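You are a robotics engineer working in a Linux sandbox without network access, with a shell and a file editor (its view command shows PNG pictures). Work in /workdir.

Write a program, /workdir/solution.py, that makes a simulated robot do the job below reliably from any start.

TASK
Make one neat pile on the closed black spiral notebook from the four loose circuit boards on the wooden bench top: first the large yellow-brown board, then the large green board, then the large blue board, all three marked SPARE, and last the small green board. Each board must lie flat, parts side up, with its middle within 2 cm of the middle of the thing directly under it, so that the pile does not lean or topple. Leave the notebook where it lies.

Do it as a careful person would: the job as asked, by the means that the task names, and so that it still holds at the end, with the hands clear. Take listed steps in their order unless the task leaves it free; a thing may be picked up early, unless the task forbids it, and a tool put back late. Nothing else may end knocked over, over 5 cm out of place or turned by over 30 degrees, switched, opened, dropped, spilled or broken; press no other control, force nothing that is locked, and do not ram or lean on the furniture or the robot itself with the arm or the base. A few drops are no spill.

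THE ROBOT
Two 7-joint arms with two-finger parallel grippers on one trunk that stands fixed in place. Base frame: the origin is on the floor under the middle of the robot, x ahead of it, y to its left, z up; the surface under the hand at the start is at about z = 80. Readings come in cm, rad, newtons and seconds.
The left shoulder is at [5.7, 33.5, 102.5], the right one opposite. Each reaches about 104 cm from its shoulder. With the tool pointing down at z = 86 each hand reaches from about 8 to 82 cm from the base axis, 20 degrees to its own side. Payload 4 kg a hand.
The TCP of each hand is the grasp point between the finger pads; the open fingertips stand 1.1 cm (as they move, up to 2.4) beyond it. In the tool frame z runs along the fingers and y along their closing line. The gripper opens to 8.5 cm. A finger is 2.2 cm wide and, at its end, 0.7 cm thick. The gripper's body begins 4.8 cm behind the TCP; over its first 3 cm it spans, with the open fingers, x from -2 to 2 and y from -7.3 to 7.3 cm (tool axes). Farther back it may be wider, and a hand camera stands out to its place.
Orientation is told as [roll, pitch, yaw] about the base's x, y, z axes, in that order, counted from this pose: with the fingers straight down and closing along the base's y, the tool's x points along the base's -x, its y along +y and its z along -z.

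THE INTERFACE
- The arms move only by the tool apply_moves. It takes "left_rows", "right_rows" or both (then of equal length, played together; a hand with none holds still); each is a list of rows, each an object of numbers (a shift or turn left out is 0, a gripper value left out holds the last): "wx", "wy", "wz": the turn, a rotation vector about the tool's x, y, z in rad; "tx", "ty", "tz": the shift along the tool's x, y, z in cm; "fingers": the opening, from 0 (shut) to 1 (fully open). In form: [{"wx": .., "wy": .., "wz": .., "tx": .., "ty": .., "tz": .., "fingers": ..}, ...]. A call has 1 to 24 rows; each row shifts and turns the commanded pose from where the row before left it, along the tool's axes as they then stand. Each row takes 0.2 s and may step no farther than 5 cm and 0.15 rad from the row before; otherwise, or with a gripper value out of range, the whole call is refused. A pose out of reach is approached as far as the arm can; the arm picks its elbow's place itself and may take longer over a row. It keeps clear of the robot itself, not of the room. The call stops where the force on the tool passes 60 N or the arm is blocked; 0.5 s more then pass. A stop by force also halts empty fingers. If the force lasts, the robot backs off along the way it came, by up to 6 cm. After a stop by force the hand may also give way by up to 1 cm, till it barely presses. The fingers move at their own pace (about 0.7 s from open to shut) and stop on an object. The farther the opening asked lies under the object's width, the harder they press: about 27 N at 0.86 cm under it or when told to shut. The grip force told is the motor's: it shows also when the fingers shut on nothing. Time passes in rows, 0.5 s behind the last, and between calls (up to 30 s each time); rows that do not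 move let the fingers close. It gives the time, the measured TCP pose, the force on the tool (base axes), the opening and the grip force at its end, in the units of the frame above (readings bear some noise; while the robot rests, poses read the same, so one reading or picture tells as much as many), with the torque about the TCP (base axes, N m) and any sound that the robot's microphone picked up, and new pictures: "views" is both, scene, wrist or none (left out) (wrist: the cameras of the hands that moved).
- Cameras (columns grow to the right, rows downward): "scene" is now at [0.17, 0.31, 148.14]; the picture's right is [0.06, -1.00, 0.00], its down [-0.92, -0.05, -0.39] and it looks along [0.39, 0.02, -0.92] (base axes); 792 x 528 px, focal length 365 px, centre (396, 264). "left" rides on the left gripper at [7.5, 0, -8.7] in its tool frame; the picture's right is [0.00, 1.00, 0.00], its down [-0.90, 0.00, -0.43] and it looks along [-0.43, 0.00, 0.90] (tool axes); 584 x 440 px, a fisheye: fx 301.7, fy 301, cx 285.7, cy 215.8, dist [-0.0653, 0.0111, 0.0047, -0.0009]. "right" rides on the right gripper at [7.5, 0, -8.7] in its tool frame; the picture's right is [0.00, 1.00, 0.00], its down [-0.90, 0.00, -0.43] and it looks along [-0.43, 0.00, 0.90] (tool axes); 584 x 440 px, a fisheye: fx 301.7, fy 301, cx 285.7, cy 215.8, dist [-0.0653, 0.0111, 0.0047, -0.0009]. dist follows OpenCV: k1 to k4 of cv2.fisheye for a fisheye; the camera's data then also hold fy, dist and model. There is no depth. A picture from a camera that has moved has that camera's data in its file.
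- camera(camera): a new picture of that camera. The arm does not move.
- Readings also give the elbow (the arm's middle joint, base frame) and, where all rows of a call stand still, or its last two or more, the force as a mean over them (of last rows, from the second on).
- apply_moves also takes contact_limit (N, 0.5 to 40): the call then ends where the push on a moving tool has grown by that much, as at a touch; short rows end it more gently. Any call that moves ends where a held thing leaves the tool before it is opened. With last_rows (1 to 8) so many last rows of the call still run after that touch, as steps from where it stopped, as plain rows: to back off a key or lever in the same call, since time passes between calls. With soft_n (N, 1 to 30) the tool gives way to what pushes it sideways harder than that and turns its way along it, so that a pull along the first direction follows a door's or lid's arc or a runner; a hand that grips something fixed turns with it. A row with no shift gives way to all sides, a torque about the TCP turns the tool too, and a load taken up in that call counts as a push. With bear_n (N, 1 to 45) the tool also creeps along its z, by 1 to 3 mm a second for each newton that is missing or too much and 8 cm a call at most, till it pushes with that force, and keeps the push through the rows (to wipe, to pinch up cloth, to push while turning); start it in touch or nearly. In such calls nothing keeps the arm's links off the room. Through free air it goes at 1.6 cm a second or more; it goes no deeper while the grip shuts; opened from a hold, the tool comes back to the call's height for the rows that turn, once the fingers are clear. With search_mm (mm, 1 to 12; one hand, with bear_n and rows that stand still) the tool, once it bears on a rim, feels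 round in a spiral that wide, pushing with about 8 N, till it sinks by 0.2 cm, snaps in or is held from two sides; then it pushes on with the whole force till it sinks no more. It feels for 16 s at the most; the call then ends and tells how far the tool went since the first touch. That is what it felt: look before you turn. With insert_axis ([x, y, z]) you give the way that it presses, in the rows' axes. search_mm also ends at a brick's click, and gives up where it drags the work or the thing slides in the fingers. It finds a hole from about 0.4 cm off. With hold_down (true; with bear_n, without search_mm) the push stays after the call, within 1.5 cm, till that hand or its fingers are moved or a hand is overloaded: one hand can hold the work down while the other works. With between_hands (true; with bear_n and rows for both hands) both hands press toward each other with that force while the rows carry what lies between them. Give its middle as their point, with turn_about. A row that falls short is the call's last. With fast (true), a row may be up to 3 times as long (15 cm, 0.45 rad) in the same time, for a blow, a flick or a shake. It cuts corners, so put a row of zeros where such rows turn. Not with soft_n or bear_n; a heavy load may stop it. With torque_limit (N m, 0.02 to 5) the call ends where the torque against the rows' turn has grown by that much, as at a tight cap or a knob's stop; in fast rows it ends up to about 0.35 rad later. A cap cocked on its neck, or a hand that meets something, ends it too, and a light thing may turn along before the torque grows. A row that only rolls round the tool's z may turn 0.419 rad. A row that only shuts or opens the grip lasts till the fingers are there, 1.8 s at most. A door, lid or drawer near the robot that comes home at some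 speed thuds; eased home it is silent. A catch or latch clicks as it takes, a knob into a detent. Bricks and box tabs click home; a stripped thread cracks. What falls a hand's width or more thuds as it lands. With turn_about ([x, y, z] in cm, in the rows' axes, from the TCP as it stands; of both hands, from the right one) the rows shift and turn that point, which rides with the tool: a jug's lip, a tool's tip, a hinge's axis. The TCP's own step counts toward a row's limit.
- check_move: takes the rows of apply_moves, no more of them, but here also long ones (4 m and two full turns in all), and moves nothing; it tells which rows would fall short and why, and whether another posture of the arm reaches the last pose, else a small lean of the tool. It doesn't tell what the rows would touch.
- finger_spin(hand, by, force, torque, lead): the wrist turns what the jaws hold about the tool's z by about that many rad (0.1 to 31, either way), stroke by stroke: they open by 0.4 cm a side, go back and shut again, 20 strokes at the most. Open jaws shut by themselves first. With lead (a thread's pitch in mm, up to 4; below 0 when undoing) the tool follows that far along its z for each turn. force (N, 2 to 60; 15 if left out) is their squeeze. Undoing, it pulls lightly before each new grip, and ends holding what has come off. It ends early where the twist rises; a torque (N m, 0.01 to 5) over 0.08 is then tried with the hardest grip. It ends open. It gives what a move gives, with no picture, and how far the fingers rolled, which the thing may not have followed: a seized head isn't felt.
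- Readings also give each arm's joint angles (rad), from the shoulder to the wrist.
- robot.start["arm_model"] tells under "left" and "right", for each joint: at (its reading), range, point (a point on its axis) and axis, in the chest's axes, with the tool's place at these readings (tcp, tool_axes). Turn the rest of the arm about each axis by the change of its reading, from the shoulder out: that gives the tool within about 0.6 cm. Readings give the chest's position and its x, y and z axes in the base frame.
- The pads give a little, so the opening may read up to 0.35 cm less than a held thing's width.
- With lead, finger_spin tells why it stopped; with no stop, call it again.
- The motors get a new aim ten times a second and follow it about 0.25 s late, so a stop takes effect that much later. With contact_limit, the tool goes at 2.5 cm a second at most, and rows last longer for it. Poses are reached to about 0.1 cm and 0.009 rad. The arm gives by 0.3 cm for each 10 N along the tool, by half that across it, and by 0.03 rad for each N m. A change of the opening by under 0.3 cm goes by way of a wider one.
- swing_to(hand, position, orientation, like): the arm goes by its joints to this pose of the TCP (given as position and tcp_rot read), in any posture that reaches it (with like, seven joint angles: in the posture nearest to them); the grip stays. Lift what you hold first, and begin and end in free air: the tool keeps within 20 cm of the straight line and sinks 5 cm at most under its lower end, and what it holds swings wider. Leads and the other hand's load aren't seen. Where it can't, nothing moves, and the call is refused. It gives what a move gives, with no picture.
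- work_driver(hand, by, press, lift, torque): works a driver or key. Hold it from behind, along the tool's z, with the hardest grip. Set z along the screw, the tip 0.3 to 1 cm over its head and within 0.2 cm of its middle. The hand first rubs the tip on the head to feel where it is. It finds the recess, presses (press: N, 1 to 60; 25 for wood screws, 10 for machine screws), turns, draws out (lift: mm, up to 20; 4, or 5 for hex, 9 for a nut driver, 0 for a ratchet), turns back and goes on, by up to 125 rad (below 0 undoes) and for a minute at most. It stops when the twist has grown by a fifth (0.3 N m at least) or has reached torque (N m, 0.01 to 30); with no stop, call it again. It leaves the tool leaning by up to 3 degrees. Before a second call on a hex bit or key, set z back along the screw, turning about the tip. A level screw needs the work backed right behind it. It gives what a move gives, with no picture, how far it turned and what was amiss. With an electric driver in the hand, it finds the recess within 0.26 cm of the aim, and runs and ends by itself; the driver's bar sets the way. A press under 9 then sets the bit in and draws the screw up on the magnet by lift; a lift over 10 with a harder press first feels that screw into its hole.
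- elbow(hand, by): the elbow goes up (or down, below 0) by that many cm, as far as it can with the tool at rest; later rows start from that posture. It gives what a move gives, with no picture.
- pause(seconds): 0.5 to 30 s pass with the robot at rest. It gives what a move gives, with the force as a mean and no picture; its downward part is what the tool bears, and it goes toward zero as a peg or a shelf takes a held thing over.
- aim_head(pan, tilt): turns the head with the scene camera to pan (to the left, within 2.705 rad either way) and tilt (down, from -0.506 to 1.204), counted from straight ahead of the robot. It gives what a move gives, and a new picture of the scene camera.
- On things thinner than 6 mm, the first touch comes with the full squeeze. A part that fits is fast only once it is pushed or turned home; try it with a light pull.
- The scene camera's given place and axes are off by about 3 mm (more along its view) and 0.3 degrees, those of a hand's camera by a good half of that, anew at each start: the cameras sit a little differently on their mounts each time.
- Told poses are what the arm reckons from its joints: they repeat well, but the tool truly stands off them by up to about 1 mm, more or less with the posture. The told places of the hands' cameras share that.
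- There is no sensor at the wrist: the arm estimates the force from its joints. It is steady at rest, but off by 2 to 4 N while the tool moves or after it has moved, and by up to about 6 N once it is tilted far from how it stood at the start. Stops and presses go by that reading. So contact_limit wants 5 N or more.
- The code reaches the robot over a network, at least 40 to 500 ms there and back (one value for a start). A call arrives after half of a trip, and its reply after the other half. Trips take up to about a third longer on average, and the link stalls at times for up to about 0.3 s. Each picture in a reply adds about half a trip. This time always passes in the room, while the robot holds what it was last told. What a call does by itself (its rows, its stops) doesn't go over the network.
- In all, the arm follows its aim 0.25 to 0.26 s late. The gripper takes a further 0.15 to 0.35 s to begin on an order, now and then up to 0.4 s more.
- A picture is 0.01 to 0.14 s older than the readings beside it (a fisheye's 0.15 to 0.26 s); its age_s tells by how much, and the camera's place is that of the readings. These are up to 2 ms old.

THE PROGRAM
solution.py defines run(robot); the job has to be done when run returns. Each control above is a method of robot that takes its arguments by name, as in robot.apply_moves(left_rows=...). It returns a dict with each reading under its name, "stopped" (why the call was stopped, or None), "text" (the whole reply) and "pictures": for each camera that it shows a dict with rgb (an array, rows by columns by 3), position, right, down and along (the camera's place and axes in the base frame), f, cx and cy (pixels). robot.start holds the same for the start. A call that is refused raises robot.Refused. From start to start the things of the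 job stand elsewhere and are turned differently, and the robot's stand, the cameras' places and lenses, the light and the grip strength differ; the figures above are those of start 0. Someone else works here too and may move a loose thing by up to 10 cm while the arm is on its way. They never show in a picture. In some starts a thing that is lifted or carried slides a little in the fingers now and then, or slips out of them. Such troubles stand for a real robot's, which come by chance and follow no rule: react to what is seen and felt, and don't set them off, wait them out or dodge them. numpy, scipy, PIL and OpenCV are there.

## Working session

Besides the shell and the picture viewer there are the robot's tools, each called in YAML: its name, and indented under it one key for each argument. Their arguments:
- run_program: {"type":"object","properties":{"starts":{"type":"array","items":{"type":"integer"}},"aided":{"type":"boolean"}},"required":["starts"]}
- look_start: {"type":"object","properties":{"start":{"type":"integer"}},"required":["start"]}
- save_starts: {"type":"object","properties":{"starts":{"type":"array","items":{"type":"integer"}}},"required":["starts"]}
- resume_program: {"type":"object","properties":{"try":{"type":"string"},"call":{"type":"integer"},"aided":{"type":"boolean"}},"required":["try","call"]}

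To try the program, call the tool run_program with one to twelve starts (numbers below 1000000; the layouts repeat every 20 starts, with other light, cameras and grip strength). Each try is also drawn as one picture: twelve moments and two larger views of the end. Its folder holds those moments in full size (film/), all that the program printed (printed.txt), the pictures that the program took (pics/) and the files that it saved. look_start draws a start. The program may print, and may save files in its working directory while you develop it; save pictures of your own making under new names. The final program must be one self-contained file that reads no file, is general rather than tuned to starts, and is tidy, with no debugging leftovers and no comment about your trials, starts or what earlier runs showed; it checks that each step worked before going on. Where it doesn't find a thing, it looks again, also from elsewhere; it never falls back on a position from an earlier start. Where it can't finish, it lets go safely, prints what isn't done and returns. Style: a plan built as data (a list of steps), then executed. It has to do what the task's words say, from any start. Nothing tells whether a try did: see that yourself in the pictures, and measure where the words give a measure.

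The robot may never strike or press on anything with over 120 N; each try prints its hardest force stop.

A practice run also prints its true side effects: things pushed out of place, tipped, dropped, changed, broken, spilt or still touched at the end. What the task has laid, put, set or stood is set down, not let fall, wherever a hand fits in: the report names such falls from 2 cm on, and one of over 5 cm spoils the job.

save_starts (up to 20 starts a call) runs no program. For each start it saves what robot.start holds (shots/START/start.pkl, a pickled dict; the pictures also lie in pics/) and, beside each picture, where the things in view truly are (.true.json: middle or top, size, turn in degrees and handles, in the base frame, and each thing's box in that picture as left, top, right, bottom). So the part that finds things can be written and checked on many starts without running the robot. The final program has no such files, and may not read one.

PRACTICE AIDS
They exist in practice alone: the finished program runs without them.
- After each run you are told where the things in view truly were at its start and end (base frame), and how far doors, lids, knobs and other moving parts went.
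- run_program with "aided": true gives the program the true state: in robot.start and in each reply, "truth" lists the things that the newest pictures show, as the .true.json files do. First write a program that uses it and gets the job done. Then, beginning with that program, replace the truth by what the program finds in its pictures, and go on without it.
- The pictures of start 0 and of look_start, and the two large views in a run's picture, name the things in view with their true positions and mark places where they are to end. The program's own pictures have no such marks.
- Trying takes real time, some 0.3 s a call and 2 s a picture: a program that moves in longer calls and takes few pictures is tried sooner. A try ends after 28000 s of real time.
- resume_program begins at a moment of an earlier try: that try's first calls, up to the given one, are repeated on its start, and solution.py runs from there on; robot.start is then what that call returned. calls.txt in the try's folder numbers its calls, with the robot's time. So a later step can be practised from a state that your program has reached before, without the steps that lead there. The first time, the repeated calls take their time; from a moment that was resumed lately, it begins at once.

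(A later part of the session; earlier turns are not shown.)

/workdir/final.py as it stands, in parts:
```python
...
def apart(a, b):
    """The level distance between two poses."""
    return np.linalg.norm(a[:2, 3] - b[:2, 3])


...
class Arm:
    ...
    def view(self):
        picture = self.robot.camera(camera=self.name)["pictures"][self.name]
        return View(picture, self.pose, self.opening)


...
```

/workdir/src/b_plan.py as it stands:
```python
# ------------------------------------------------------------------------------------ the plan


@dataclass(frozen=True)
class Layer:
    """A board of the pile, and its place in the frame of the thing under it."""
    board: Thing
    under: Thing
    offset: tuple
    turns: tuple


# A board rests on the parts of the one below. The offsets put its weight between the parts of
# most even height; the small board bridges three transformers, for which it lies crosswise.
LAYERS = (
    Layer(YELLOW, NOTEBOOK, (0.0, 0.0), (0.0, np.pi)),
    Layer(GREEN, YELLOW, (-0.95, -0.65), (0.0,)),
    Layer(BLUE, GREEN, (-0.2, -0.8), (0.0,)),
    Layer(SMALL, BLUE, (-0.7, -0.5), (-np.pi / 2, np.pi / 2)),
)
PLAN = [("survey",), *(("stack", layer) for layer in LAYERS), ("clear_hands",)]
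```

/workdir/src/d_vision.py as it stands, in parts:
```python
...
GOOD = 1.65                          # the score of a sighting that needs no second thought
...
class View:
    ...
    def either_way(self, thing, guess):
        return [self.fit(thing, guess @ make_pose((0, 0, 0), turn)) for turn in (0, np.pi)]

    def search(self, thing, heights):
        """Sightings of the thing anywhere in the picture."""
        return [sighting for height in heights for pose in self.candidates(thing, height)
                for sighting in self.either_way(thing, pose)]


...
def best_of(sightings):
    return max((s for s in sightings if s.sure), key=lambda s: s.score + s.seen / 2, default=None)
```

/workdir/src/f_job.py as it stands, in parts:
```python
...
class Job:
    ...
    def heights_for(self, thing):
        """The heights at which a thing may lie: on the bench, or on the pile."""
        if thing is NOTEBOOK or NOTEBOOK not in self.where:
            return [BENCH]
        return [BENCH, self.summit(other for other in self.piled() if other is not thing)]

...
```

```bash
cd /workdir && cat build.sh && wc -l src/*.py && cat src/d_vision.py
```

```text
#!/bin/bash
cd /workdir
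cat src/a_model.py src/b_plan.py src/c_geometry.py src/d_vision.py src/e_arm.py src/f_job.py > final.py
case "$1" in
 final) cp final.py solution.py;;
 inject) cat final.py src/y_inject.py src/z_debug.py > solution.py;;
 *) cat final.py src/z_debug.py > solution.py;;
esac
python3 -c "import ast;ast.parse(open('solution.py').read())"
  131 src/a_model.py
   22 src/b_plan.py
   46 src/c_geometry.py
  231 src/d_vision.py
  111 src/e_arm.py
  336 src/f_job.py
   30 src/y_inject.py
   72 src/z_debug.py
  979 total
# -------------------------------------------------------------------------------------- vision

WOOD = np.array([0.60, 0.45, 0.33])  # pictures are balanced so that the bench has this colour
GOOD = 1.65                          # the score of a sighting that needs no second thought
LENS_CIRCLE = 305                    # px of a fisheye picture that are lit
# How firmly a round of fitting keeps x, y, z and the turns about them.
LEVEL = np.array([0.3, 0.3, 1e3, 1e4, 1e4, 2])
FIRM = np.array([0.3, 0.3, 15, 150, 150, 2])
LOOSE = np.array([0.3, 0.3, 2, 15, 15, 2])
# Ways to fit, from near to far; each round tells how far edges are sought, and how firmly.
FINISH = ((0.4, LOOSE), (0.3, LOOSE), (0.25, LOOSE))
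SCHEDULES = (((0.5, FIRM), *FINISH),
             ((1.5, LEVEL), (0.9, LEVEL), (0.5, FIRM), *FINISH),
             ((1.5, FIRM), (1.2, LOOSE), (0.9, LOOSE), (0.6, LOOSE), *FINISH))


def ramp(values, zero, one):
    return np.clip((values - zero) / (one - zero), 0, 1)


def plane(xs, ys, z):
    return np.stack(np.meshgrid(xs, ys, [z], indexing="ij"), -1)[:, :, 0]


@dataclass
class Sighting:
    pose: np.ndarray
    seen: float     # share of the outline that is in view
    outline: float  # share of the outline in view that lies on an edge
    parts: float    # the same for the edges of the parts

    @property
    def score(self):
        return self.outline + self.parts

    @property
    def sure(self):
        return self.seen > 0.25 and min(self.outline, self.parts) > 0.45 and self.score > 1.15

    def confirms(self, pose):
        """Whether the thing shows where it was expected, which takes less proof than a find."""
        return (self.seen > 0.25 and self.score > 1.0 and near(self.pose, pose, 0.7)
                and tilt(np.linalg.inv(pose) @ self.pose) < 0.17)


class View:
    """A picture with its camera; for a hand's camera, also that hand's pose and opening."""

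    def __init__(self, picture, hand_pose=None, opening=0.0):
        self.camera = picture
        rgb = cv2.GaussianBlur(picture["rgb"].astype(np.float32) / 255, (0, 0), 0.8)
        self.free = np.ones(rgb.shape[:2], np.float32)
        if hand_pose is not None:
            self.mask_hand(hand_pose, opening)
        hue, saturation, value = cv2.split(cv2.cvtColor(rgb, cv2.COLOR_RGB2HSV))
        wood = (hue > 15) & (hue < 33) & (saturation > 0.3) & (value > 0.35) & (self.free > 0)
        if wood.mean() > 0.03:
            rgb *= (WOOD / np.median(rgb[wood], axis=0)).astype(np.float32)
        self.rgb = rgb
        hue, saturation, value = cv2.split(cv2.cvtColor(rgb, cv2.COLOR_RGB2HSV))
        chroma = saturation * value
        self.colours = {
            "yellow": ramp(hue, 31, 36) * ramp(hue, 75, 60) * ramp(chroma, 0.08, 0.16),
            "green": ramp(hue, 60, 80) * ramp(hue, 190, 170) * ramp(chroma, 0.025, 0.06),
            "blue": ramp(hue, 185, 200) * ramp(hue, 260, 245) * ramp(chroma, 0.05, 0.1),
            "black": ramp(saturation, 0.36, 0.24) * ramp(value, 0.62, 0.48),
        }

    def mask_hand(self, pose, opening):
        rows, columns = np.indices(self.free.shape)
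        self.free[np.hypot(columns - self.camera["cx"], rows - self.camera["cy"]) > LENS_CIRCLE] = 0
        for solid in hand_solids(opening):
            self.blank(self.free, apply(pose, solid))

    def blank(self, image, points):
        """Clear the part of the image that a solid with these corners hides."""
        cv2.fillConvexPoly(image, cv2.convexHull(np.int32(self.project(points).round())), 0)

    def project(self, points):
        camera = self.camera
        rays = points - np.asarray(camera["position"])
        x, y, z = (rays @ np.asarray(camera[axis]) for axis in ("right", "down", "along"))
        if camera.get("model") == "fisheye":
            radius = np.maximum(np.hypot(x, y), 1e-9)
            angle = np.minimum(np.arctan2(radius, z), 1.5)
            scale = angle * np.polyval([*camera["dist"][::-1], 1], angle ** 2) / radius
        else:
            scale = 1 / np.maximum(z, 1e-3)
        return np.stack([camera["cx"] + camera["f"] * x * scale,
                         camera["cy"] + camera.get("fy", camera["f"]) * y * scale], -1)

    @staticmethod
    def sample(image, pixels):
        return cv2.remap(image, pixels.astype(np.float32), None, cv2.INTER_LINEAR)

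    def candidates(self, thing, level, count=2, cell=0.4):
        """Level poses at which a rectangle of the thing's size and colour stands out."""
        xs, ys = np.arange(*WORK_AREA[:2], cell), np.arange(*WORK_AREA[2:], cell)
        grid = plane(xs, ys, level + thing.face)
        pixels = self.project(grid)
        free = self.sample(self.free, pixels)
        evidence = self.sample(self.colours[thing.colour], pixels) * free + 0.3 * (1 - free)
        size = int(np.hypot(thing.length, thing.width) / 2 / cell) + 5
        dx, dy = (np.indices((2 * size + 1,) * 2) - size) * cell
        yaws = np.arange(-12, 12) * np.pi / 24
        scores = []
        for yaw in yaws:
            beyond = np.maximum(abs(dx * np.cos(yaw) + dy * np.sin(yaw)) - thing.length / 2,
                                abs(dy * np.cos(yaw) - dx * np.sin(yaw)) - thing.width / 2)
            inside, around = beyond < 0, (beyond > 0.2) & (beyond < 1.4)
            kernel = inside / inside.sum() - 1.8 * around / around.sum()
            scores.append(cv2.filter2D(evidence, -1, kernel))
        scores = np.array(scores)
        for _ in range(count):
            turn, i, j = np.unravel_index(scores.argmax(), scores.shape)
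            if scores[turn, i, j] < 0.15:
                return
            yield make_pose((xs[i], ys[j], level), yaws[turn])
            scores[:, np.hypot(grid[..., 0] - xs[i], grid[..., 1] - ys[j]) < thing.width / 2] = 0

    def match_edges(self, thing, pose, reach):
        """Seek each of the model's edge points along its normal in the picture."""
        points, normals, kinds = thing.edges
        pixels = self.project(apply(pose, points))
        tangents = self.project(apply(pose, points + 0.1 * np.cross(normals, (0, 0, 1)))) - pixels
        outward = self.project(apply(pose, points + 0.1 * normals)) - pixels
        across = tangents[:, ::-1] * (1, -1) / (np.linalg.norm(tangents, axis=1)[:, None] + 1e-9)
        across *= np.sign((across * outward).sum(1, keepdims=True))
        scale = np.median(np.linalg.norm(outward, axis=1)) / 0.1
        span = max(2.5, reach * scale)
        flank = int(max(6, span))
        steps = np.arange(-int(2 * span) - flank, int(2 * span) + flank + 1) / 2
        lines = pixels[:, None] + steps[:, None] * across[:, None]
        rgb = self.sample(self.rgb, lines)
        change = np.roll(rgb, 2, 1) - np.roll(rgb, -2, 1)
        own = self.sample(self.colours[thing.colour], lines)
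        inner = np.r_[np.ones(flank - 1) / (flank - 1), np.zeros(flank + 2)][None]
        inside, outside = cv2.filter2D(own, -1, inner), cv2.filter2D(own, -1, inner[:, ::-1])
        border = np.linalg.norm(change, axis=2) * (0.25 + 0.75 * inside) * ramp(outside, 0.8, 0.2)
        value = rgb.max(2)
        contrast = (np.roll(value, 2, 1) - np.roll(value, -2, 1)) * kinds[:, None]
        response = np.where(kinds[:, None] == OUTLINE, border, contrast)
        response, steps = response[:, flank:-flank], steps[flank:-flank]
        best = (response * np.exp(-0.5 * (steps / span) ** 2)).argmax(1).clip(1, len(steps) - 2)
        before, peak, after = (response[np.arange(len(best)), best + k] for k in (-1, 0, 1))
        bend = np.minimum(before - 2 * peak + after, -1e-6)
        shift = steps[best] + np.clip(0.25 * (before - after) / bend, -0.5, 0.5)
        in_view = self.sample(self.free, lines[:, flank:-flank]).min(1) > 0.99
        return pixels + shift[:, None] * across, across, shift, in_view, peak > 0.015, scale

    def improve(self, thing, pose, reach, stiffness):
        """One round of moving the pose so that the model's edges lie on the picture's."""
        points, _, kinds = thing.edges
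        targets, across, _, in_view, found, scale = self.match_edges(thing, pose, reach)
        use = in_view & found & ((kinds == OUTLINE) | (reach <= 0.6))
        if use.sum() < 10:
            return pose

        def misses(change):
            pixels = self.project(apply(nudged(pose, change), points[use]))
            return ((pixels - targets[use]) * across[use]).sum(1)

        slopes = np.stack([(misses(e) - misses(-e)) / 2e-3 for e in np.eye(6) * 1e-3], 1)
        start, change = misses(np.zeros(6)), np.zeros(6)
        for share in (0.8, 0.6, 0.4, 0.3, 0.25, 0.25):
            miss = start + slopes @ change
            weights = 1 / (1 + (miss / max(0.8, share * reach * scale)) ** 2) ** 2
            normal = slopes.T @ (slopes * weights[:, None]) + np.diag(stiffness ** 2)
            change = -np.linalg.solve(normal, slopes.T @ (weights * start))
        return self.above_bench(thing, nudged(pose, change))

    def above_bench(self, thing, pose):
        """The pose, drawn up along the line of sight if it would lie inside the bench."""
        depth = max(0.0, BENCH - 0.6 - thing.corners(pose)[:, 2].min())
        sight = self.camera["position"] - pose[:3, 3]
        return make_pose(sight * depth / sight[2]) @ pose

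    def rate(self, thing, pose):
        _, _, shift, in_view, found, scale = self.match_edges(thing, pose, 0.35)
        hit = found & (abs(shift) < max(1.2, (0.12 if thing.handle else 0.3) * scale))
        is_outline = thing.edges[2] == OUTLINE
        outline, parts = in_view & is_outline, in_view & ~is_outline
        on_outline = hit[outline].sum() / max(1, outline.sum())
        on_parts = hit[parts].mean() if parts.sum() >= 12 else 0.8 * on_outline
        return Sighting(pose, outline.sum() / is_outline.sum(), on_outline, on_parts)

    def fit(self, thing, guess):
        """The best sighting of the thing near a guess. The notebook is taken to lie level."""
        sightings, level = [], thing is NOTEBOOK
        for schedule in SCHEDULES[:2] if level else SCHEDULES:
            pose = guess
            for reach, stiffness in schedule:
                pose = self.improve(thing, pose, reach, LEVEL if level else stiffness)
            sightings.append(self.rate(thing, pose))
            if sightings[-1].score > GOOD:
                break
        return max(sightings, key=lambda s: s.score - 0.1 * np.linalg.norm((s.pose - guess)[:3, 3]))

    def fit_rim(self, thing, guess, cover, cover_pose, cell=0.1):
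        """The pose of a covered board, shifted to fit what shows of its colour round the cover."""
        counts = [int(size / 2 / cell) for size in (thing.length, thing.width)]
        grid = plane(*(np.arange(-n - 40, n + 41) * cell for n in counts), thing.face)
        hidden = np.vstack([apply(cover_pose, cover.edges[0]), cover.corners(cover_pose)])
        evidence = (2 * self.colours[thing.colour] - sum(self.colours.values())) * self.free
        self.blank(evidence, hidden)
        evidence = self.sample(evidence, self.project(apply(guess, grid)))
        shifts = np.hypot(grid[..., 0], grid[..., 1])
        scores = cv2.blur(evidence, (2 * counts[1] + 1, 2 * counts[0] + 1)) - 0.004 * shifts
        best = np.where(shifts < 3.5, scores, -np.inf).argmax()
        return guess @ make_pose((*grid.reshape(-1, 3)[best, :2], 0))

    def either_way(self, thing, guess):
        return [self.fit(thing, guess @ make_pose((0, 0, 0), turn)) for turn in (0, np.pi)]

    def search(self, thing, heights):
        """Sightings of the thing anywhere in the picture."""
        return [sighting for height in heights for pose in self.candidates(thing, height)
                for sighting in self.either_way(thing, pose)]


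def nudged(pose, change):
    result = pose.copy()
    result[:3, :3] = Rotation.from_rotvec(change[3:]).as_matrix() @ pose[:3, :3]
    result[:3, 3] += change[:3]
    return result


def best_of(sightings):
    return max((s for s in sightings if s.sure), key=lambda s: s.score + s.seen / 2, default=None)
```

```bash
cd /workdir && cat src/a_model.py src/b_plan.py src/f_job.py
```

```text
"""Pile the four circuit boards on the notebook.

The large boards are wider than the jaws, so every board is carried by a tall part near its
middle. Things are found by colour and outline, and their poses by fitting the edges of a model
to the pictures. Lengths are in cm, angles in rad, poses are 4 x 4 matrices in the base frame.
"""
from contextlib import suppress
from dataclasses import dataclass
from functools import cached_property
from itertools import takewhile

import cv2
import numpy as np
from scipy.spatial.transform import Rotation

# ---------------------------------------------------------------------------------- the things

BENCH = 80.0
WORK_AREA = (20.0, 76.0, -80.0, 80.0)  # x from, x to, y from, y to
CHIP_SIDE, CHIP_TOP = 1.55, 0.36
CORE_LENGTH, CORE_WIDTH, CORE_TOP = 0.8, 2.0, 1.56
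OUTLINE, LIGHT_INSIDE, DARK_INSIDE = 0, 1, -1


@dataclass(frozen=True)
class Thing:
    """A flat thing. Its frame lies in the middle of its underside, with x along its length."""
    name: str
    colour: str
    length: float
    width: float
    face: float = 0.16         # height of the upper face
    capacitors: tuple = ()     # x, y, radius, top
    transformers: tuple = ()   # x, y
    chips: tuple = ()          # x, y
    handle: tuple = ()         # x, y, width of the part to hold it by
    grips: tuple = (0, np.pi)  # the hand's headings in which its fingers fit between the parts

    @cached_property
    def top(self):
        return max([self.face] + [c[3] for c in self.capacitors]
                   + [CORE_TOP for _ in self.transformers])

    @cached_property
    def edges(self):
        """Points on the edges seen from above, their outward normals and their kinds."""
        rows = list(rectangle_edges(0, 0, self.face, self.length, self.width,
                                    self.width / 18, OUTLINE))
        for x, y in self.chips:
            rows += rectangle_edges(x, y, CHIP_TOP, CHIP_SIDE, CHIP_SIDE, 0.5, DARK_INSIDE)
        for x, y in self.transformers:
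            rows += rectangle_edges(x, y, CORE_TOP, CORE_LENGTH, CORE_WIDTH, 0.5, DARK_INSIDE)
        for x, y, radius, top in self.capacitors:
            for angle in np.arange(6) * np.pi / 3:
                nx, ny = np.cos(angle), np.sin(angle)
                rows.append((x + 0.8 * radius * nx, y + 0.8 * radius * ny, top,
                             nx, ny, 0, LIGHT_INSIDE))
        rows = np.array(rows)
        return rows[:, :3], rows[:, 3:6], rows[:, 6]

    def corners(self, pose):
        signs = np.array([(1, 1, 0), (-1, 1, 0), (-1, -1, 0), (1, -1, 0)])
        return apply(pose, signs * (self.length / 2, self.width / 2, 0))

    def summit(self, pose):
        """The height that nothing of the thing rises above."""
        tops = [(x, y, top) for x, y, _, top in self.capacitors]
        tops += [(x, y, CORE_TOP) for x, y in self.transformers]
        heights = apply(pose, np.reshape(tops, (-1, 3)))[:, 2]
        return max([*heights, *(self.corners(pose)[:, 2] + self.face)])

    def count_under(self, pose, points, height, margin=0.6):
        """How many of the points lie below that height of the thing and within its outline."""
        x, y, z = apply(np.linalg.inv(pose), points).T
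        beyond = np.maximum(abs(x) - self.length / 2, abs(y) - self.width / 2)
        return int(((beyond < margin) & (z < height)).sum())


def rectangle_edges(x, y, z, length, width, spacing, kind):
    for sign in (-1, 1):
        for t in spread(length, spacing):
            yield x + t, y + sign * width / 2, z, 0, sign, 0, kind
        for t in spread(width, spacing):
            yield x + sign * length / 2, y + t, z, sign, 0, 0, kind


def spread(span, spacing):
    count = max(1, int(span / spacing))
    return ((np.arange(count) + 0.5) / count - 0.5) * span * 0.95


NOTEBOOK = Thing("notebook", "black", 21.0, 15.1, face=1.25)
YELLOW = Thing(
    "large yellow-brown board", "yellow", 16.0, 11.0,
    capacitors=((5.4, -4.1, 0.45, 1.41), (3.0, -4.1, 0.55, 1.55), (0.6, -4.1, 0.6, 1.71),
                (3.0, 0.7, 0.45, 1.23), (-1.8, 0.7, 0.6, 1.58), (-4.2, -1.7, 0.55, 1.64),
                (-4.2, -4.1, 0.48, 1.8)),
    transformers=((-4.2, 3.1),), chips=((0.6, 0.7), (-1.8, -1.7)), handle=(-1.8, 0.7, 1.2))
GREEN = Thing(
    "large green board", "green", 16.0, 11.0,
    capacitors=((5.4, 0.7, 0.47, 1.69), (5.4, -1.7, 0.42, 1.3), (3.0, -1.7, 0.58, 1.5),
                (0.6, 0.7, 0.45, 1.72), (-4.2, 0.7, 0.45, 1.48), (-6.6, -1.7, 0.52, 1.13)),
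    transformers=((-4.2, -4.1),), chips=((-1.8, 0.7), (-1.8, -1.7), (-4.2, -1.7)),
    handle=(0.6, 0.7, 0.9))
BLUE = Thing(
    "large blue board", "blue", 16.0, 11.0,
    capacitors=((3.0, 3.1, 0.42, 1.75), (3.0, 0.7, 0.55, 1.46), (3.0, -4.1, 0.45, 1.17),
                (-6.6, 3.1, 0.42, 1.41), (-6.6, -1.7, 0.58, 1.53)),
    transformers=((5.4, -1.7), (0.6, 0.7), (-1.8, 3.1), (-1.8, -4.1), (-6.6, -4.1)),
    handle=(0.6, 0.7, 1.9))
SMALL = Thing(
    "small green board", "green", 7.0, 5.0,
    transformers=((0.9, 1.3),), chips=((0.9, -1.1),), handle=(0.9, 1.3, 1.9),
    grips=(0, np.pi, np.pi / 2, -np.pi / 2))

FULL_OPENING = 8.5
FINGERTIP = 2.42  # how far the nearly shut fingers reach beyond the TCP


def hand_solids(opening):
    """Corners of the fingers, linkages and palm in the hand's frame (z up, jaws along y)."""
    gap = opening / 2
    tip = -FINGERTIP + 1.3 * (opening / FULL_OPENING) ** 3
    finger = ((gap - 0.1, tip), (gap + 1, tip), (gap + 1.7, tip + 2), (gap + 1.7, 7),
              (gap - 0.1, 7))
    linkage = ((gap, tip + 3.8), (gap + 3.8, tip + 3.8), (8, 6), (gap, 7))
    palm = ((0, 4.8), (7.3, 4.8), (7.3, 7.5), (0, 7.5))
    return [np.array([(x, side * y, z) for x in (-half, half) for y, z in profile])
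            for profile, half in ((finger, 1.15), (linkage, 1.3), (palm, 2.0)) for side in (-1, 1)]


# ------------------------------------------------------------------------------------ the plan


@dataclass(frozen=True)
class Layer:
    """A board of the pile, and its place in the frame of the thing under it."""
    board: Thing
    under: Thing
    offset: tuple
    turns: tuple


# A board rests on the parts of the one below. The offsets put its weight between the parts of
# most even height; the small board bridges three transformers, for which it lies crosswise.
LAYERS = (
    Layer(YELLOW, NOTEBOOK, (0.0, 0.0), (0.0, np.pi)),
    Layer(GREEN, YELLOW, (-0.95, -0.65), (0.0,)),
    Layer(BLUE, GREEN, (-0.2, -0.8), (0.0,)),
    Layer(SMALL, BLUE, (-0.7, -0.5), (-np.pi / 2, np.pi / 2)),
)
PLAN = [("survey",), *(("stack", layer) for layer in LAYERS), ("clear_hands",)]

# ------------------------------------------------------------------------------------- the job

CARRY_HEIGHT = BENCH + 2.8  # underside of a carried board, clear of what lies on the bench
CLEARANCE = 1.6             # between a carried board and the pile
JAW_PLAY = 1.6              # how much wider than the handle the jaws open
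VIEW_SHIFT = 4.2            # takes the fingers out of the camera's sight of a thing below
MOST_OFF_PLACE = 0.6        # a board farther from its place is set down anew
MOST_OFF_MIDDLE = 1.8       # middle to middle; the task allows 2 cm
MOST_TILT = np.radians(7)
MOST_SETBACKS = 16


class Undone(Setback):
    """The work of the step before no longer holds."""


class Job:
    def __init__(self, robot):
        self.robot = robot
        readings = dict(robot.start)
        self.arms = [Arm(robot, name, readings) for name in ("left", "right")]
        self.arm = self.arms[0]  # the one at work
        self.where = {}          # the pose in which each thing was last seen
        self.origin = {}         # the pose in which each board last lay clear on the bench
        self.pile = []           # the layers that are done
        self.held = None         # the board in the jaws
        self.lost = None         # a board that left the jaws away from its place

    # ---- reckoning

    def piled(self):
        return [NOTEBOOK, *(layer.board for layer in self.pile)]

    def covers(self, thing, pose, others, margin=0.0):
        return any(overlap(thing, pose, other, self.where[other], margin) for other in others)

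    def summit(self, things):
        return max([BENCH, *(thing.summit(self.where[thing]) for thing in things)])

    def safe_height(self):
        """A height of the TCP at which the fingers pass over everything on the bench."""
        return max(BENCH + 8, self.summit(self.where) + 2) + FINGERTIP

    def heights_for(self, thing):
        """The heights at which a thing may lie: on the bench, or on the pile."""
        if thing is NOTEBOOK or NOTEBOOK not in self.where:
            return [BENCH]
        return [BENCH, self.summit(other for other in self.piled() if other is not thing)]

    def place_for(self, layer):
        """The level pose for the layer's board on the thing under it, turned the least."""
        under = self.where[layer.under]
        yaw = min((heading(under) + turn for turn in layer.turns),
                  key=lambda a: abs(wrap(a - heading(self.where[layer.board]))))
        return make_pose(apply(under, (*layer.offset, layer.under.top)), yaw)

    def fault(self, layer, fussy=False):
        """What is wrong with the way the layer's board lies, if anything."""
        pose, place = self.where[layer.board], self.place_for(layer)
        if apart(pose, self.where[layer.under]) > MOST_OFF_MIDDLE:
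            return f"is not on the middle of the {layer.under.name}"
        if tilt(pose) > MOST_TILT or abs(pose[2, 3] - place[2, 3]) > 0.9:
            return f"does not lie flat on the {layer.under.name}"
        if fussy and not near(pose, place, MOST_OFF_PLACE):
            return "lies askew"
        return None

    def grip_for(self, board, place):
        """The hand's pose in the board's frame: clear of the pile, and easy on the wrist."""
        x, y, width = board.handle
        hand = np.vstack(hand_solids(width + JAW_PLAY))

        def cost(grip):
            start, end = self.where[board] @ grip, place @ grip
            turns = np.array([self.arm.wrist(start), self.arm.wrist(end)])
            excess = abs(turns - turns.clip(*WRIST_RANGE)).sum()
            bumps = sum(other.count_under(self.where[other], apply(start, hand), other.top + 0.5)
                        for other in self.piled()[1:])
            return 30 * excess + 3 * bumps + np.ptp(turns) + 0.2 * turns[0] + 2 * abs(grip[1, 0])

        grips = [make_pose((x, y, board.face + FINGERTIP), turn) for turn in board.grips]
        return min(grips, key=cost)

    def way_out(self, board):
        """The step that draws the board out from under the rim of the pile, if it lies there."""
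        pose = self.where[board]
        for other in self.piled()[1:]:
            if other.count_under(self.where[other], apply(pose, board.edges[0]), 0.0):
                away = (pose - self.where[other])[:2, 3]
                return make_pose((*(3.0 * away / np.linalg.norm(away)), 0.4))
        return np.eye(4)

    # ---- looking

    def wide_views(self):
        """Ever more pictures of the bench: from the hands at rest, the head, and other places."""
        self.clear_hands()
        for arm in self.arms:
            yield arm.view()
        yield View(self.robot.camera(camera="scene")["pictures"]["scene"])
        for x, y in ((48, 0), (46, 22), (46, 55), (60, 35)):
            for arm in self.arms:
                self.hand_over_to(arm)
                arm.travel(make_pose((x, y * arm.side, BENCH + 24)), self.safe_height())
                yield arm.view()

    def find(self, things):
        """Find the things roughly, wherever they lie."""
        sightings = {thing: [] for thing in things}
        for count, view in enumerate(self.wide_views(), 1):
            for thing, found in sightings.items():
                found += view.search(thing, self.heights_for(thing))
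            if count >= 3 and all(map(best_of, sightings.values())):
                break
        for thing, found in sightings.items():
            if not best_of(found):
                raise Setback(f"the {thing.name} is nowhere to be seen")
            self.where[thing] = best_of(found).pose

    def spot(self, view, thing):
        """Bring the thing's pose up to date from one picture; tell whether it showed."""
        sightings = view.either_way(thing, self.where[thing])
        if not any(s.sure and s.score > GOOD for s in sightings):
            sightings += view.search(thing, self.heights_for(thing))
        best = best_of(sightings)
        if best:
            self.where[thing] = best.pose
        return best is not None

    def inspect(self, thing, yaw):
        """Measure the thing's pose from above, following it if it has moved."""
        for aside in (0, 0, 0, 5, -5):
            expected, safe = self.where[thing], self.safe_height()
            height = max(expected[2, 3] + 0.85 * thing.length, safe)
            above = make_pose((*expected[:2, 3], height), yaw)
            self.arm.travel(above @ make_pose((VIEW_SHIFT, aside, 0)), safe)
            view = self.arm.view()
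            if not self.spot(view, thing):
                arm = self.arm
                self.find([thing])
                self.hand_over_to(arm)
            elif apart(self.where[thing], expected) < 4:
                return view
        raise Setback(f"there is no clear view of the {thing.name}")

    def in_hand(self, expected):
        """The pose of the held board in the hand's frame."""
        arm, board = self.arm, self.held
        if arm.opening < board.handle[2] / 2:
            raise Setback(f"the {board.name} has left the jaws")
        sighting = arm.view().fit(board, arm.pose @ expected)
        if not (sighting.sure or sighting.confirms(arm.pose @ expected)):
            raise Setback(f"the {board.name} does not show in the hand")
        self.where[board] = sighting.pose
        return np.linalg.inv(arm.pose) @ sighting.pose

    # ---- handling

    def hand_over_to(self, arm):
        """Make this the arm at work, with the other one out of its way."""
        for other in self.arms:
            if other is not arm:
                other.rest()
        self.arm = arm

    def choose_arm(self, board):
        leftwards = self.where[board][1, 3] - self.where[NOTEBOOK][1, 3]
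        self.hand_over_to(self.arm if abs(leftwards) < 6 else self.arms[int(leftwards < 0)])

    def reach_for(self, board, place):
        """Bring the open jaws down on both sides of the board's handle."""
        arm = self.arm
        for _ in range(4):
            grip, planned = self.grip_for(board, place), self.where[board]
            arm.travel(planned @ grip @ make_pose((0, 0, 2.8)), self.safe_height(),
                       opening=board.handle[2] + JAW_PLAY)
            sighting = arm.view().fit(board, planned)
            if sighting.confirms(planned):
                break
            self.inspect(board, heading(arm.pose))
        else:
            raise Setback(f"the {board.name} does not lie still")
        self.where[board] = sighting.pose
        seat = sighting.pose @ grip
        arm.move(seat @ make_pose((0, 0, 2.3)))
        if not arm.feel_to(seat @ make_pose((0, 0, 0.9)), step=0.35):
            arm.feel_to(seat @ make_pose((0, 0, -0.7)))
        if (np.linalg.inv(seat) @ arm.pose)[2, 3] > 0.75:
            raise Setback(f"the fingers met something above the {board.name}")
        arm.move(arm.pose @ make_pose((0, 0, 0.2)))

    def pick_up(self, board, place):
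        """Take the board by its handle and lift it; return its pose in the hand's frame."""
        self.reach_for(board, place)
        arm = self.arm
        sighting = arm.view().fit(board, self.where[board])
        if not sighting.confirms(self.where[board]):
            raise Setback(f"the {board.name} is not between the fingers")
        if not self.covers(board, sighting.pose, self.piled()):
            self.origin[board] = make_pose((*sighting.pose[:2, 3], BENCH), heading(sighting.pose))
        self.held = board
        arm.set_opening(0.0)
        hold = np.linalg.inv(arm.pose) @ sighting.pose
        free = self.way_out(board) @ arm.pose
        lift = max(CARRY_HEIGHT - board.corners(free @ hold)[:, 2].min(), CLEARANCE)
        arm.move(free, raised(free, lift), step=1.0)
        return self.in_hand(hold)

    def carry(self, hold, place):
        """Bring the held board over its place: low over the bench, then higher over the pile."""
        arm, board = self.arm, self.held
        start = self.where[board]
        ahead, across = (place - start)[:2, 3]
        bend = (place[0, 3], start[1, 3] + np.clip(across, -abs(ahead), abs(ahead)))
        legs = np.linspace(start[:2, 3], bend, 30), np.linspace(bend, place[:2, 3], 90)
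        way = (make_pose((*point, start[2, 3]), heading(start)) for point in np.vstack(legs))
        obstacles = self.piled()[1:] or self.piled()
        low = list(takewhile(lambda pose: not self.covers(board, pose, obstacles, 2.0), way))
        if low and apart(low[-1], start) > 2:
            arm.move(*(pose @ np.linalg.inv(hold) for pose in low[29:30] + low[-1:]), step=3.0)
            hold = self.in_hand(hold)
        here = self.where[board]
        height = max(here[2, 3], self.summit(self.piled()) + CLEARANCE)
        high = (make_pose((*here[:2, 3], height), heading(here)),
                make_pose((*place[:2, 3], height), heading(here)),
                make_pose((*place[:2, 3], height), heading(place)))
        arm.move(*(pose @ np.linalg.inv(hold) for pose in high), step=3.0)
        return self.in_hand(hold)

    def set_down(self, hold, place):
        """Lower the held board till it bears on its place, and let go."""
        arm, board = self.arm, self.held
        for _ in range(4):
            seat = place @ np.linalg.inv(hold)
            arm.move(raised(seat, 0.9), step=0.6)
            if not arm.feel_to(raised(seat, -1.2)):
                raise Setback(f"nothing bears the {board.name}")
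            hold = self.in_hand(hold)
            if near(self.where[board], place, 0.35):
                self.let_go()
                return
            arm.move(raised(arm.pose, 1.0), step=0.6)
            hold = self.in_hand(hold)
        raise Setback(f"the {board.name} keeps sliding in the jaws")

    def let_go(self):
        board, self.held = self.held, None
        self.arm.set_opening(board.handle[2] + JAW_PLAY)
        self.arm.move(self.arm.pose @ make_pose((0, 0, 2.8)), step=1.0)

    def transfer(self, board, place):
        hold = self.pick_up(board, place)
        self.set_down(self.carry(hold, place), place)

    def make_safe(self):
        """Set down what is still held, and take the hands away."""
        if self.held:
            self.lost = self.held
            if self.arm.opening > self.held.handle[2] / 2:
                pose = self.arm.pose
                self.arm.feel_to(raised(pose, BENCH + FINGERTIP - pose[2, 3]), step=0.2)
            self.let_go()
        self.clear_hands()

    def check_base(self, layer, view):
        """See that what lies under the board is in order; if not, take the board off it."""
        board, under = layer.board, layer.under
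        if under is NOTEBOOK:
            in_order = self.spot(view, under)
        else:
            sighting = view.fit(under, self.where[under])
            self.where[under] = sighting.pose if sighting.sure else view.fit_rim(
                under, self.where[under], board, self.where[board])
            in_order = not self.fault(self.pile[-1])
        if not in_order and board in self.origin:
            self.transfer(board, self.origin[board])
        return in_order

    # ---- the steps of the plan

    def survey(self):
        self.find([NOTEBOOK, *(layer.board for layer in LAYERS)])

    def stack(self, layer):
        """Look, and move the layer's board, till it is seen to lie as it should."""
        board, under = layer.board, layer.under
        if self.lost:
            self.find([self.lost])
            self.lost = None
        for moves in range(5):
            self.choose_arm(board)
            place = self.place_for(layer)
            grip = self.grip_for(board, place)
            on_pile = self.covers(board, self.where[board], [under])
            if not on_pile:
                self.inspect(under, heading(place @ grip))
                if self.pile and self.fault(self.pile[-1]):
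                    raise Undone(f"the {under.name} {self.fault(self.pile.pop())}")
            view = self.inspect(board, heading(self.where[board] @ grip))
            if on_pile and not self.check_base(layer, view):
                continue
            if not self.fault(layer, fussy=moves < 3):
                self.pile.append(layer)
                return
            self.choose_arm(board)
            self.transfer(board, self.place_for(layer))
        raise Setback(f"the {board.name} is not seen to lie as it should")

    def clear_hands(self):
        for arm in sorted(self.arms, key=lambda other: other is not self.arm):
            arm.rest()


def run(robot):
    job = Job(robot)
    index, setbacks, shaken = 0, 0, False
    while index < len(PLAN) and setbacks <= MOST_SETBACKS:
        action, *arguments = PLAN[index]
        try:
            if shaken:
                job.make_safe()
            getattr(job, action)(*arguments)
            index, shaken = index + 1, False
        except (Setback, robot.Refused) as setback:
            print(f"Setback: {setback}")
            index -= isinstance(setback, Undone)
            setbacks, shaken = setbacks + 1, True
    if shaken:
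        with suppress(Setback, robot.Refused):
            job.make_safe()
    for layer in LAYERS[len(job.pile):]:
        print(f"Not done: the {layer.board.name} is not set on the {layer.under.name}.")
    if index == len(PLAN):
        print("The four boards are piled on the notebook.")
    elif len(job.pile) == len(LAYERS):
        print("Not done: the hands could not be taken clear.")
```

```bash
cd /workdir && cat src/c_geometry.py src/e_arm.py src/z_debug.py && cat stats.py && cat sumr.sh && ls
```

```text
# ------------------------------------------------------------------------------------ geometry


def make_pose(position, yaw=0.0, roll=0.0, pitch=0.0):
    pose = np.eye(4)
    pose[:3, :3] = Rotation.from_euler("xyz", (roll, pitch, yaw)).as_matrix()
    pose[:3, 3] = position
    return pose


def apply(pose, points):
    return np.asarray(points, float) @ pose[:3, :3].T + pose[:3, 3]


def heading(pose):
    return np.arctan2(pose[1, 0], pose[0, 0])


def tilt(pose):
    return np.arccos(np.clip(pose[2, 2], -1, 1))


def wrap(angle):
    return (angle + np.pi) % (2 * np.pi) - np.pi


def apart(a, b):
    """The level distance between two poses."""
    return np.linalg.norm(a[:2, 3] - b[:2, 3])


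def near(a, b, distance):
    return apart(a, b) < distance and abs(wrap(heading(a) - heading(b))) < 0.1


def raised(pose, by):
    return make_pose((0, 0, by)) @ pose


def overlap(thing, pose, other, other_pose, margin=0.0):
    """Whether two things cover each other, or come within the margin, seen from above."""
    boxes = [(tuple(p[:2, 3]), (t.length + margin, t.width + margin), np.degrees(heading(p)))
             for t, p in ((thing, pose), (other, other_pose))]
    return cv2.rotatedRectangleIntersection(*boxes)[0] != cv2.INTERSECT_NONE


# ------------------------------------------------------------------------------------ the arms

TO_TOOL = np.array([-1, 1, -1])  # from the hand's frame to the tool's
REST_JOINTS = (-0.75, 0.55, -1.15, 1.4, 0.5, 1.5, 2.5)  # elbow outwards
WRIST_RANGE = (-0.3, 4.7)        # yaw in that posture, counted towards the hand's own side
TOUCH = 6.0                      # N


class Setback(Exception):
    """A part of a step did not work out; the step is tried again."""


class Arm:
    """One arm. Both share their readings, since every reply tells of both."""

    def __init__(self, robot, name, readings):
        self.robot, self.name, self.readings = robot, name, readings
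        self.side = 1 if name == "left" else -1
        self.rest_pose = make_pose((48.0, 36.0 * self.side, BENCH + 28.0))
        self.resting = False

    @property
    def pose(self):
        roll, pitch, yaw = self.readings[f"{self.name}_tcp_rot"]
        return make_pose(self.readings[f"{self.name}_position"], yaw, roll, pitch)

    @property
    def opening(self):
        return self.readings[f"{self.name}_grip_width"]

    def wrist(self, pose):
        """The yaw of a pose, unwrapped about the middle of the wrist's range."""
        middle = np.mean(WRIST_RANGE)
        return middle + wrap(self.side * heading(pose) - middle)

    def rows_through(self, poses, step, opening=None):
        def coordinates(pose):
            roll, pitch, _ = Rotation.from_matrix(pose[:3, :3]).as_euler("xyz")
            return np.array([*pose[:3, 3], self.side * self.wrist(pose), roll, pitch])

        rows, here = [], self.pose
        fingers = {} if opening is None else {"fingers": opening / FULL_OPENING}
        for goal in poses:
            start, end = coordinates(here), coordinates(goal)
            count = max(1, np.linalg.norm((end - start)[:3]) / step,
                        np.abs((end - start)[3:]).sum() / 0.14)
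            for point in np.linspace(start, end, int(np.ceil(count)) + 1)[1:]:
                there = make_pose(point[:3], *point[3:])
                move = np.linalg.inv(here) @ there
                turn = Rotation.from_matrix(move[:3, :3]).as_rotvec()
                values = map(float, (*(move[:3, 3] * TO_TOOL), *(turn * TO_TOOL)))
                rows.append(dict(zip(("tx", "ty", "tz", "wx", "wy", "wz"), values), **fingers))
                here = there
        return rows

    def play(self, rows, **options):
        """Play the rows; tell why they were stopped, if they were."""
        self.resting = False
        for first in range(0, len(rows), 24):
            options[f"{self.name}_rows"] = rows[first:first + 24]
            reply = self.robot.apply_moves(**options)
            self.readings.update(reply)
            if reply["stopped"]:
                return reply["stopped"]
        return None

    def move(self, *poses, step=4.0, opening=None):
        """Go through the poses in straight lines, and come to rest at the last."""
        stopped = self.play(self.rows_through(poses, step, opening) + [{"tz": 0.0}])
        if stopped:
            raise Setback(stopped)
        miss = np.linalg.norm((self.pose - poses[-1])[:3, 3])
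        if miss > 1.0 or abs(wrap(heading(self.pose) - heading(poses[-1]))) > 0.05:
            raise Setback(f"the {self.name} hand fell short of its aim")

    def feel_to(self, pose, step=0.12):
        """Creep towards the pose; tell whether something was touched on the way."""
        return bool(self.play(self.rows_through([pose], step), contact_limit=TOUCH))

    def rise_to(self, height):
        if self.pose[2, 3] < height - 0.3:
            self.play(self.rows_through([raised(self.pose, height - self.pose[2, 3])], 3.0))

    def travel(self, pose, safe_height, opening=None):
        """Take the empty hand to the pose, moving sideways only above the safe height."""
        self.rise_to(safe_height)
        above = raised(pose, max(0.0, safe_height - pose[2, 3]))
        self.move(above, pose, opening=opening)

    def rest(self):
        """Park the hand high at its own side, in the posture that gives the wrist its range."""
        if self.resting:
            return
        self.rise_to(self.rest_pose[2, 3])
        try:
            self.readings.update(self.robot.swing_to(
                hand=self.name, position=self.rest_pose[:3, 3].tolist(),
                orientation=[0.0, 0.0, 0.0], like=list(REST_JOINTS)))
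        except self.robot.Refused:
            self.move(self.rest_pose)
        else:
            self.resting = True

    def set_opening(self, opening):
        self.play([{"fingers": opening / FULL_OPENING}])

    def view(self):
        picture = self.robot.camera(camera=self.name)["pictures"][self.name]
        return View(picture, self.pose, self.opening)




# ======================= DEV ONLY
import pickle as _pk, sys as _sys
_LOG=[]; _STATE={}; _DEV=open('dev.txt','w'); _print=print
def print(*a):
    _print(*a,file=_DEV,flush=True)
    if not str(a[0]).startswith('  '): _print(*[str(x)[:110] for x in a])
def _truth_of(thing,pose):
    T=_STATE.get('truth')
    if not T: return None
    T=T['things'] if isinstance(T,dict) else T
    nm={'notebook':'notebook','small green board':'scrap'}.get(thing.name,'spare c')
    c=apply(pose,(0,0,thing.top/2)); T=[t for t in T if nm in t['name']]
    if not T: return None
    t=min(T,key=lambda t:np.linalg.norm(np.array(t['centre'])-c))
    e=c-t['centre']
    return 'err %5.2f %5.2f %5.2f yaw %4.1f tilt %.1f/%d'%(*e,np.degrees(wrap(heading(pose)-np.radians(t['yaw']-90))),np.degrees(tilt(pose)),t['tilt'])
_init=View.__init__
def _vinit(self,picture,hand_pose=None,opening=0.0):
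    _init(self,picture,hand_pose,opening)
    p=dict(picture); p['rgb']=cv2.imencode('.png',picture['rgb'])[1]
    _LOG.append(dict(pic=p,hand=hand_pose,opening=opening,truth=_STATE.get('truth'),fits=[],call=_STATE.get('n'))); self.log=_LOG[-1]; self.idx=len(_LOG)-1
View.__init__=_vinit
_fit=View.fit
def _vfit(self,thing,pose):
    s=_fit(self,thing,pose); reaches=None; level=thing is NOTEBOOK
    chain=[];f=_sys._getframe(1)
    while f and len(chain)<8: chain.append(f.f_code.co_name); f=f.f_back
    chain=[c for c in chain if not c.startswith('<') and c!='either_way']
    self.log['fits'].append((thing.name,pose,reaches,level,s.pose,chain))
    if ('search' not in chain and 'spot' not in chain) or (s.sure and 'find' not in chain):
        print('  v%d c%d t%.0f %-14s %-6s seen %.2f o %.2f p %.2f @%5.1f %5.1f %5.2f %4.0f t%.1f %s'%(self.idx,_STATE.get('n',0),_STATE.get('t',0),'/'.join(chain[:2]),thing.name.replace('large ','')[:5],s.seen,s.outline,s.parts,*s.pose[:3,3],np.degrees(heading(s.pose)),np.degrees(tilt(s.pose)),_truth_of(thing,s.pose) or ''))
    return s
View.fit=_vfit
_rim=View.fit_rim
def _vrim(self,thing,guess,*a):
    p=_rim(self,thing,guess,*a); print('  rim %s shift %.2f %s'%(thing.name[:11],apart(p,guess),_truth_of(thing,p) or '')); return p
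View.fit_rim=_vrim
class _Proxy:
    def __init__(s,r): s._r=r; s.start=r.start; s.Refused=r.Refused
    def __getattr__(s,k):
        f=getattr(s._r,k)
        def g(**kw):
            r=f(**kw); _STATE['n']=_STATE.get('n',0)+1
            if 'time_s' in r: _STATE['t']=r['time_s']
            if r.get('pictures'): _STATE['truth']=r.get('truth')
            if r.get('stopped') and 'as much as was asked' not in r['stopped']: print('  STOP',_STATE['n'],r['stopped'][:200])
            for key in r:
                if 'sound' in key or 'heard' in key: print('  SOUND',_STATE['n'],r[key])
            return r
        return g
_ih=Job.in_hand
def _inh(self,expected):
    h=_ih(self,expected); p=apply(h,(*self.held.handle[:2],self.held.face))
    print('  hold %s handle at %.2f %.2f %.2f tilt %.1f yaw %.1f w %.2f'%(self.held.name[:11],p[0],p[1],p[2]+FINGERTIP,np.degrees(tilt(h)),np.degrees(heading(h)),self.arm.opening)); return h
Job.in_hand=_inh
_rest=Arm.rest
def _r(self):
    was=self.resting; _rest(self)
    if not was: print('  rest',self.name,self.resting,self.readings[self.name+'_joint angles'],self.readings['stopped'])
Arm.rest=_r
_run=run
def run(robot):
    try: _run(_Proxy(robot))
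    finally:
        _pk.dump(_LOG,open('log.pkl','wb'))
        r=robot.aim_head(pan=0.0,tilt=1.0); T=r.get('truth')
        if T:
            T=T['things'] if isinstance(T,dict) else T
            T=sorted([t for t in T if 'circuit' in t['name'] or 'noteb' in t['name']],key=lambda t:t['centre'][2])
            print('END '+' | '.join('%.2f t%d z%.1f'%(np.hypot(*(np.array(b['centre'])-a['centre'])[:2]),b['tilt'],b['centre'][2]) for a,b in zip(T,T[1:])))
import sys,glob,re,collections,numpy as np,pickle
st=collections.defaultdict(list); holds=[]; 
for run in sys.argv[1:]:
  for f in sorted(glob.glob(f'runs/{run}_*/dev.txt')):
    best={}
    for l in open(f):
        m=re.match(r'  v(\d+) c\d+ t\d+ (\S+) +(\w+) +seen (\S+) o (\S+) p (\S+) @.*err +(\S+) +(\S+) +(\S+) yaw +(\S+) tilt (\S+)/(\d+)',l)
        if m:
            g=m.groups(); k=(g[0],g[1].split('/')[0],g[2]); v=[float(x) for x in g[3:]]
            if k not in best or v[1]+v[2]>best[k][1]+best[k][2]: best[k]=v
        m=re.match(r'  hold (.*) handle at (\S+) (\S+) (\S+) tilt (\S+)',l)
        if m and (float(m[5])>3.5 or abs(float(m[2]))>.5): print(f.split('/')[1],l.strip())
    for k,v in best.items():
        if k[1]=='check_base' and k[2]!='blue': continue
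        st[k[1:]].append(v)
        if v[1]+v[2]<1.3 or np.hypot(v[3],v[4])>.7: print(f.split('/')[1],k,v)
    L=pickle.load(open(f.replace('dev.txt','log.pkl'),'rb'))
    n=0
    for e in L:
        if any('survey' in x[5] for x in e['fits']): n+=1
    if n!=3: print(f,'survey views',n)
for k,a in sorted(st.items()):
    a=np.array(a); a=a[a[:,1]+a[:,2]>1.0]
    print(k,len(a),'seen %.2f o %.2f p %.2f xy %.2f z %.2f tilt %.1f'%(a[:,0].min(),a[:,1].min(),a[:,2].min(),np.hypot(a[:,3],a[:,4]).max(),abs(a[:,5]).max(),abs(a[:,7]-a[:,8]).max()))
#!/bin/bash
for d in $(ls -d /workdir/runs/$1_* | sort -V); do echo "== $(basename $d)"; grep -E "INJECT|Setback|STOP|SOUND|END|Not done|rim" $d/dev.txt | grep -v "injected drop" | cut -c1-${2:-130}; done
build.sh
col.py
dbg.py
ev0.py
ev1.py
ev2.py
explib.py
final.py
final_v1.py
geo.py
hull.py
pics
runs
shots
show.py
solution.py
src
start0
stats.py
sumr.sh
tri.py
vis.py
```

```bash
cd /workdir && python3 - <<'E'
p='src/f_job.py'
s=open(p).read()
old='''        sightings = view.either_way(thing, self.where[thing])
        if not any(s.sure and s.score > GOOD for s in sightings):
            sightings += view.search(thing, self.heights_for(thing))
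        best = best_of(sightings)
'''
new='''        expected = self.where[thing]
        sightings = view.either_way(thing, expected)
        if not any(s.sure and s.score > GOOD for s in sightings):
            sightings += view.search(thing, self.heights_for(thing))
        best = best_of(s for s in sightings if apart(s.pose, expected) < MOST_MOVED)
'''
assert old in s
s=s.replace(old,new)
old='''MOST_OFF_PLACE = 0.6 '''
new='''MOST_MOVED = 14.0           # a thing farther from where it last lay is sought anew
MOST_OFF_PLACE = 0.6 '''
s=s.replace(old,new,1)
open(p,'w').write(s)
E
./build.sh && sed -n 1,14p src/f_job.py
```

```text
# ------------------------------------------------------------------------------------- the job

CARRY_HEIGHT = BENCH + 2.8  # underside of a carried board, clear of what lies on the bench
CLEARANCE = 1.6             # between a carried board and the pile
JAW_PLAY = 1.6              # how much wider than the handle the jaws open
VIEW_SHIFT = 4.2            # takes the fingers out of the camera's sight of a thing below
MOST_MOVED = 14.0           # a thing farther from where it last lay is sought anew
MOST_OFF_PLACE = 0.6        # a board farther from its place is set down anew
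MOST_OFF_MIDDLE = 1.8       # middle to middle; the task allows 2 cm
MOST_TILT = np.radians(7)
MOST_SETBACKS = 16


class Undone(Setback):
```

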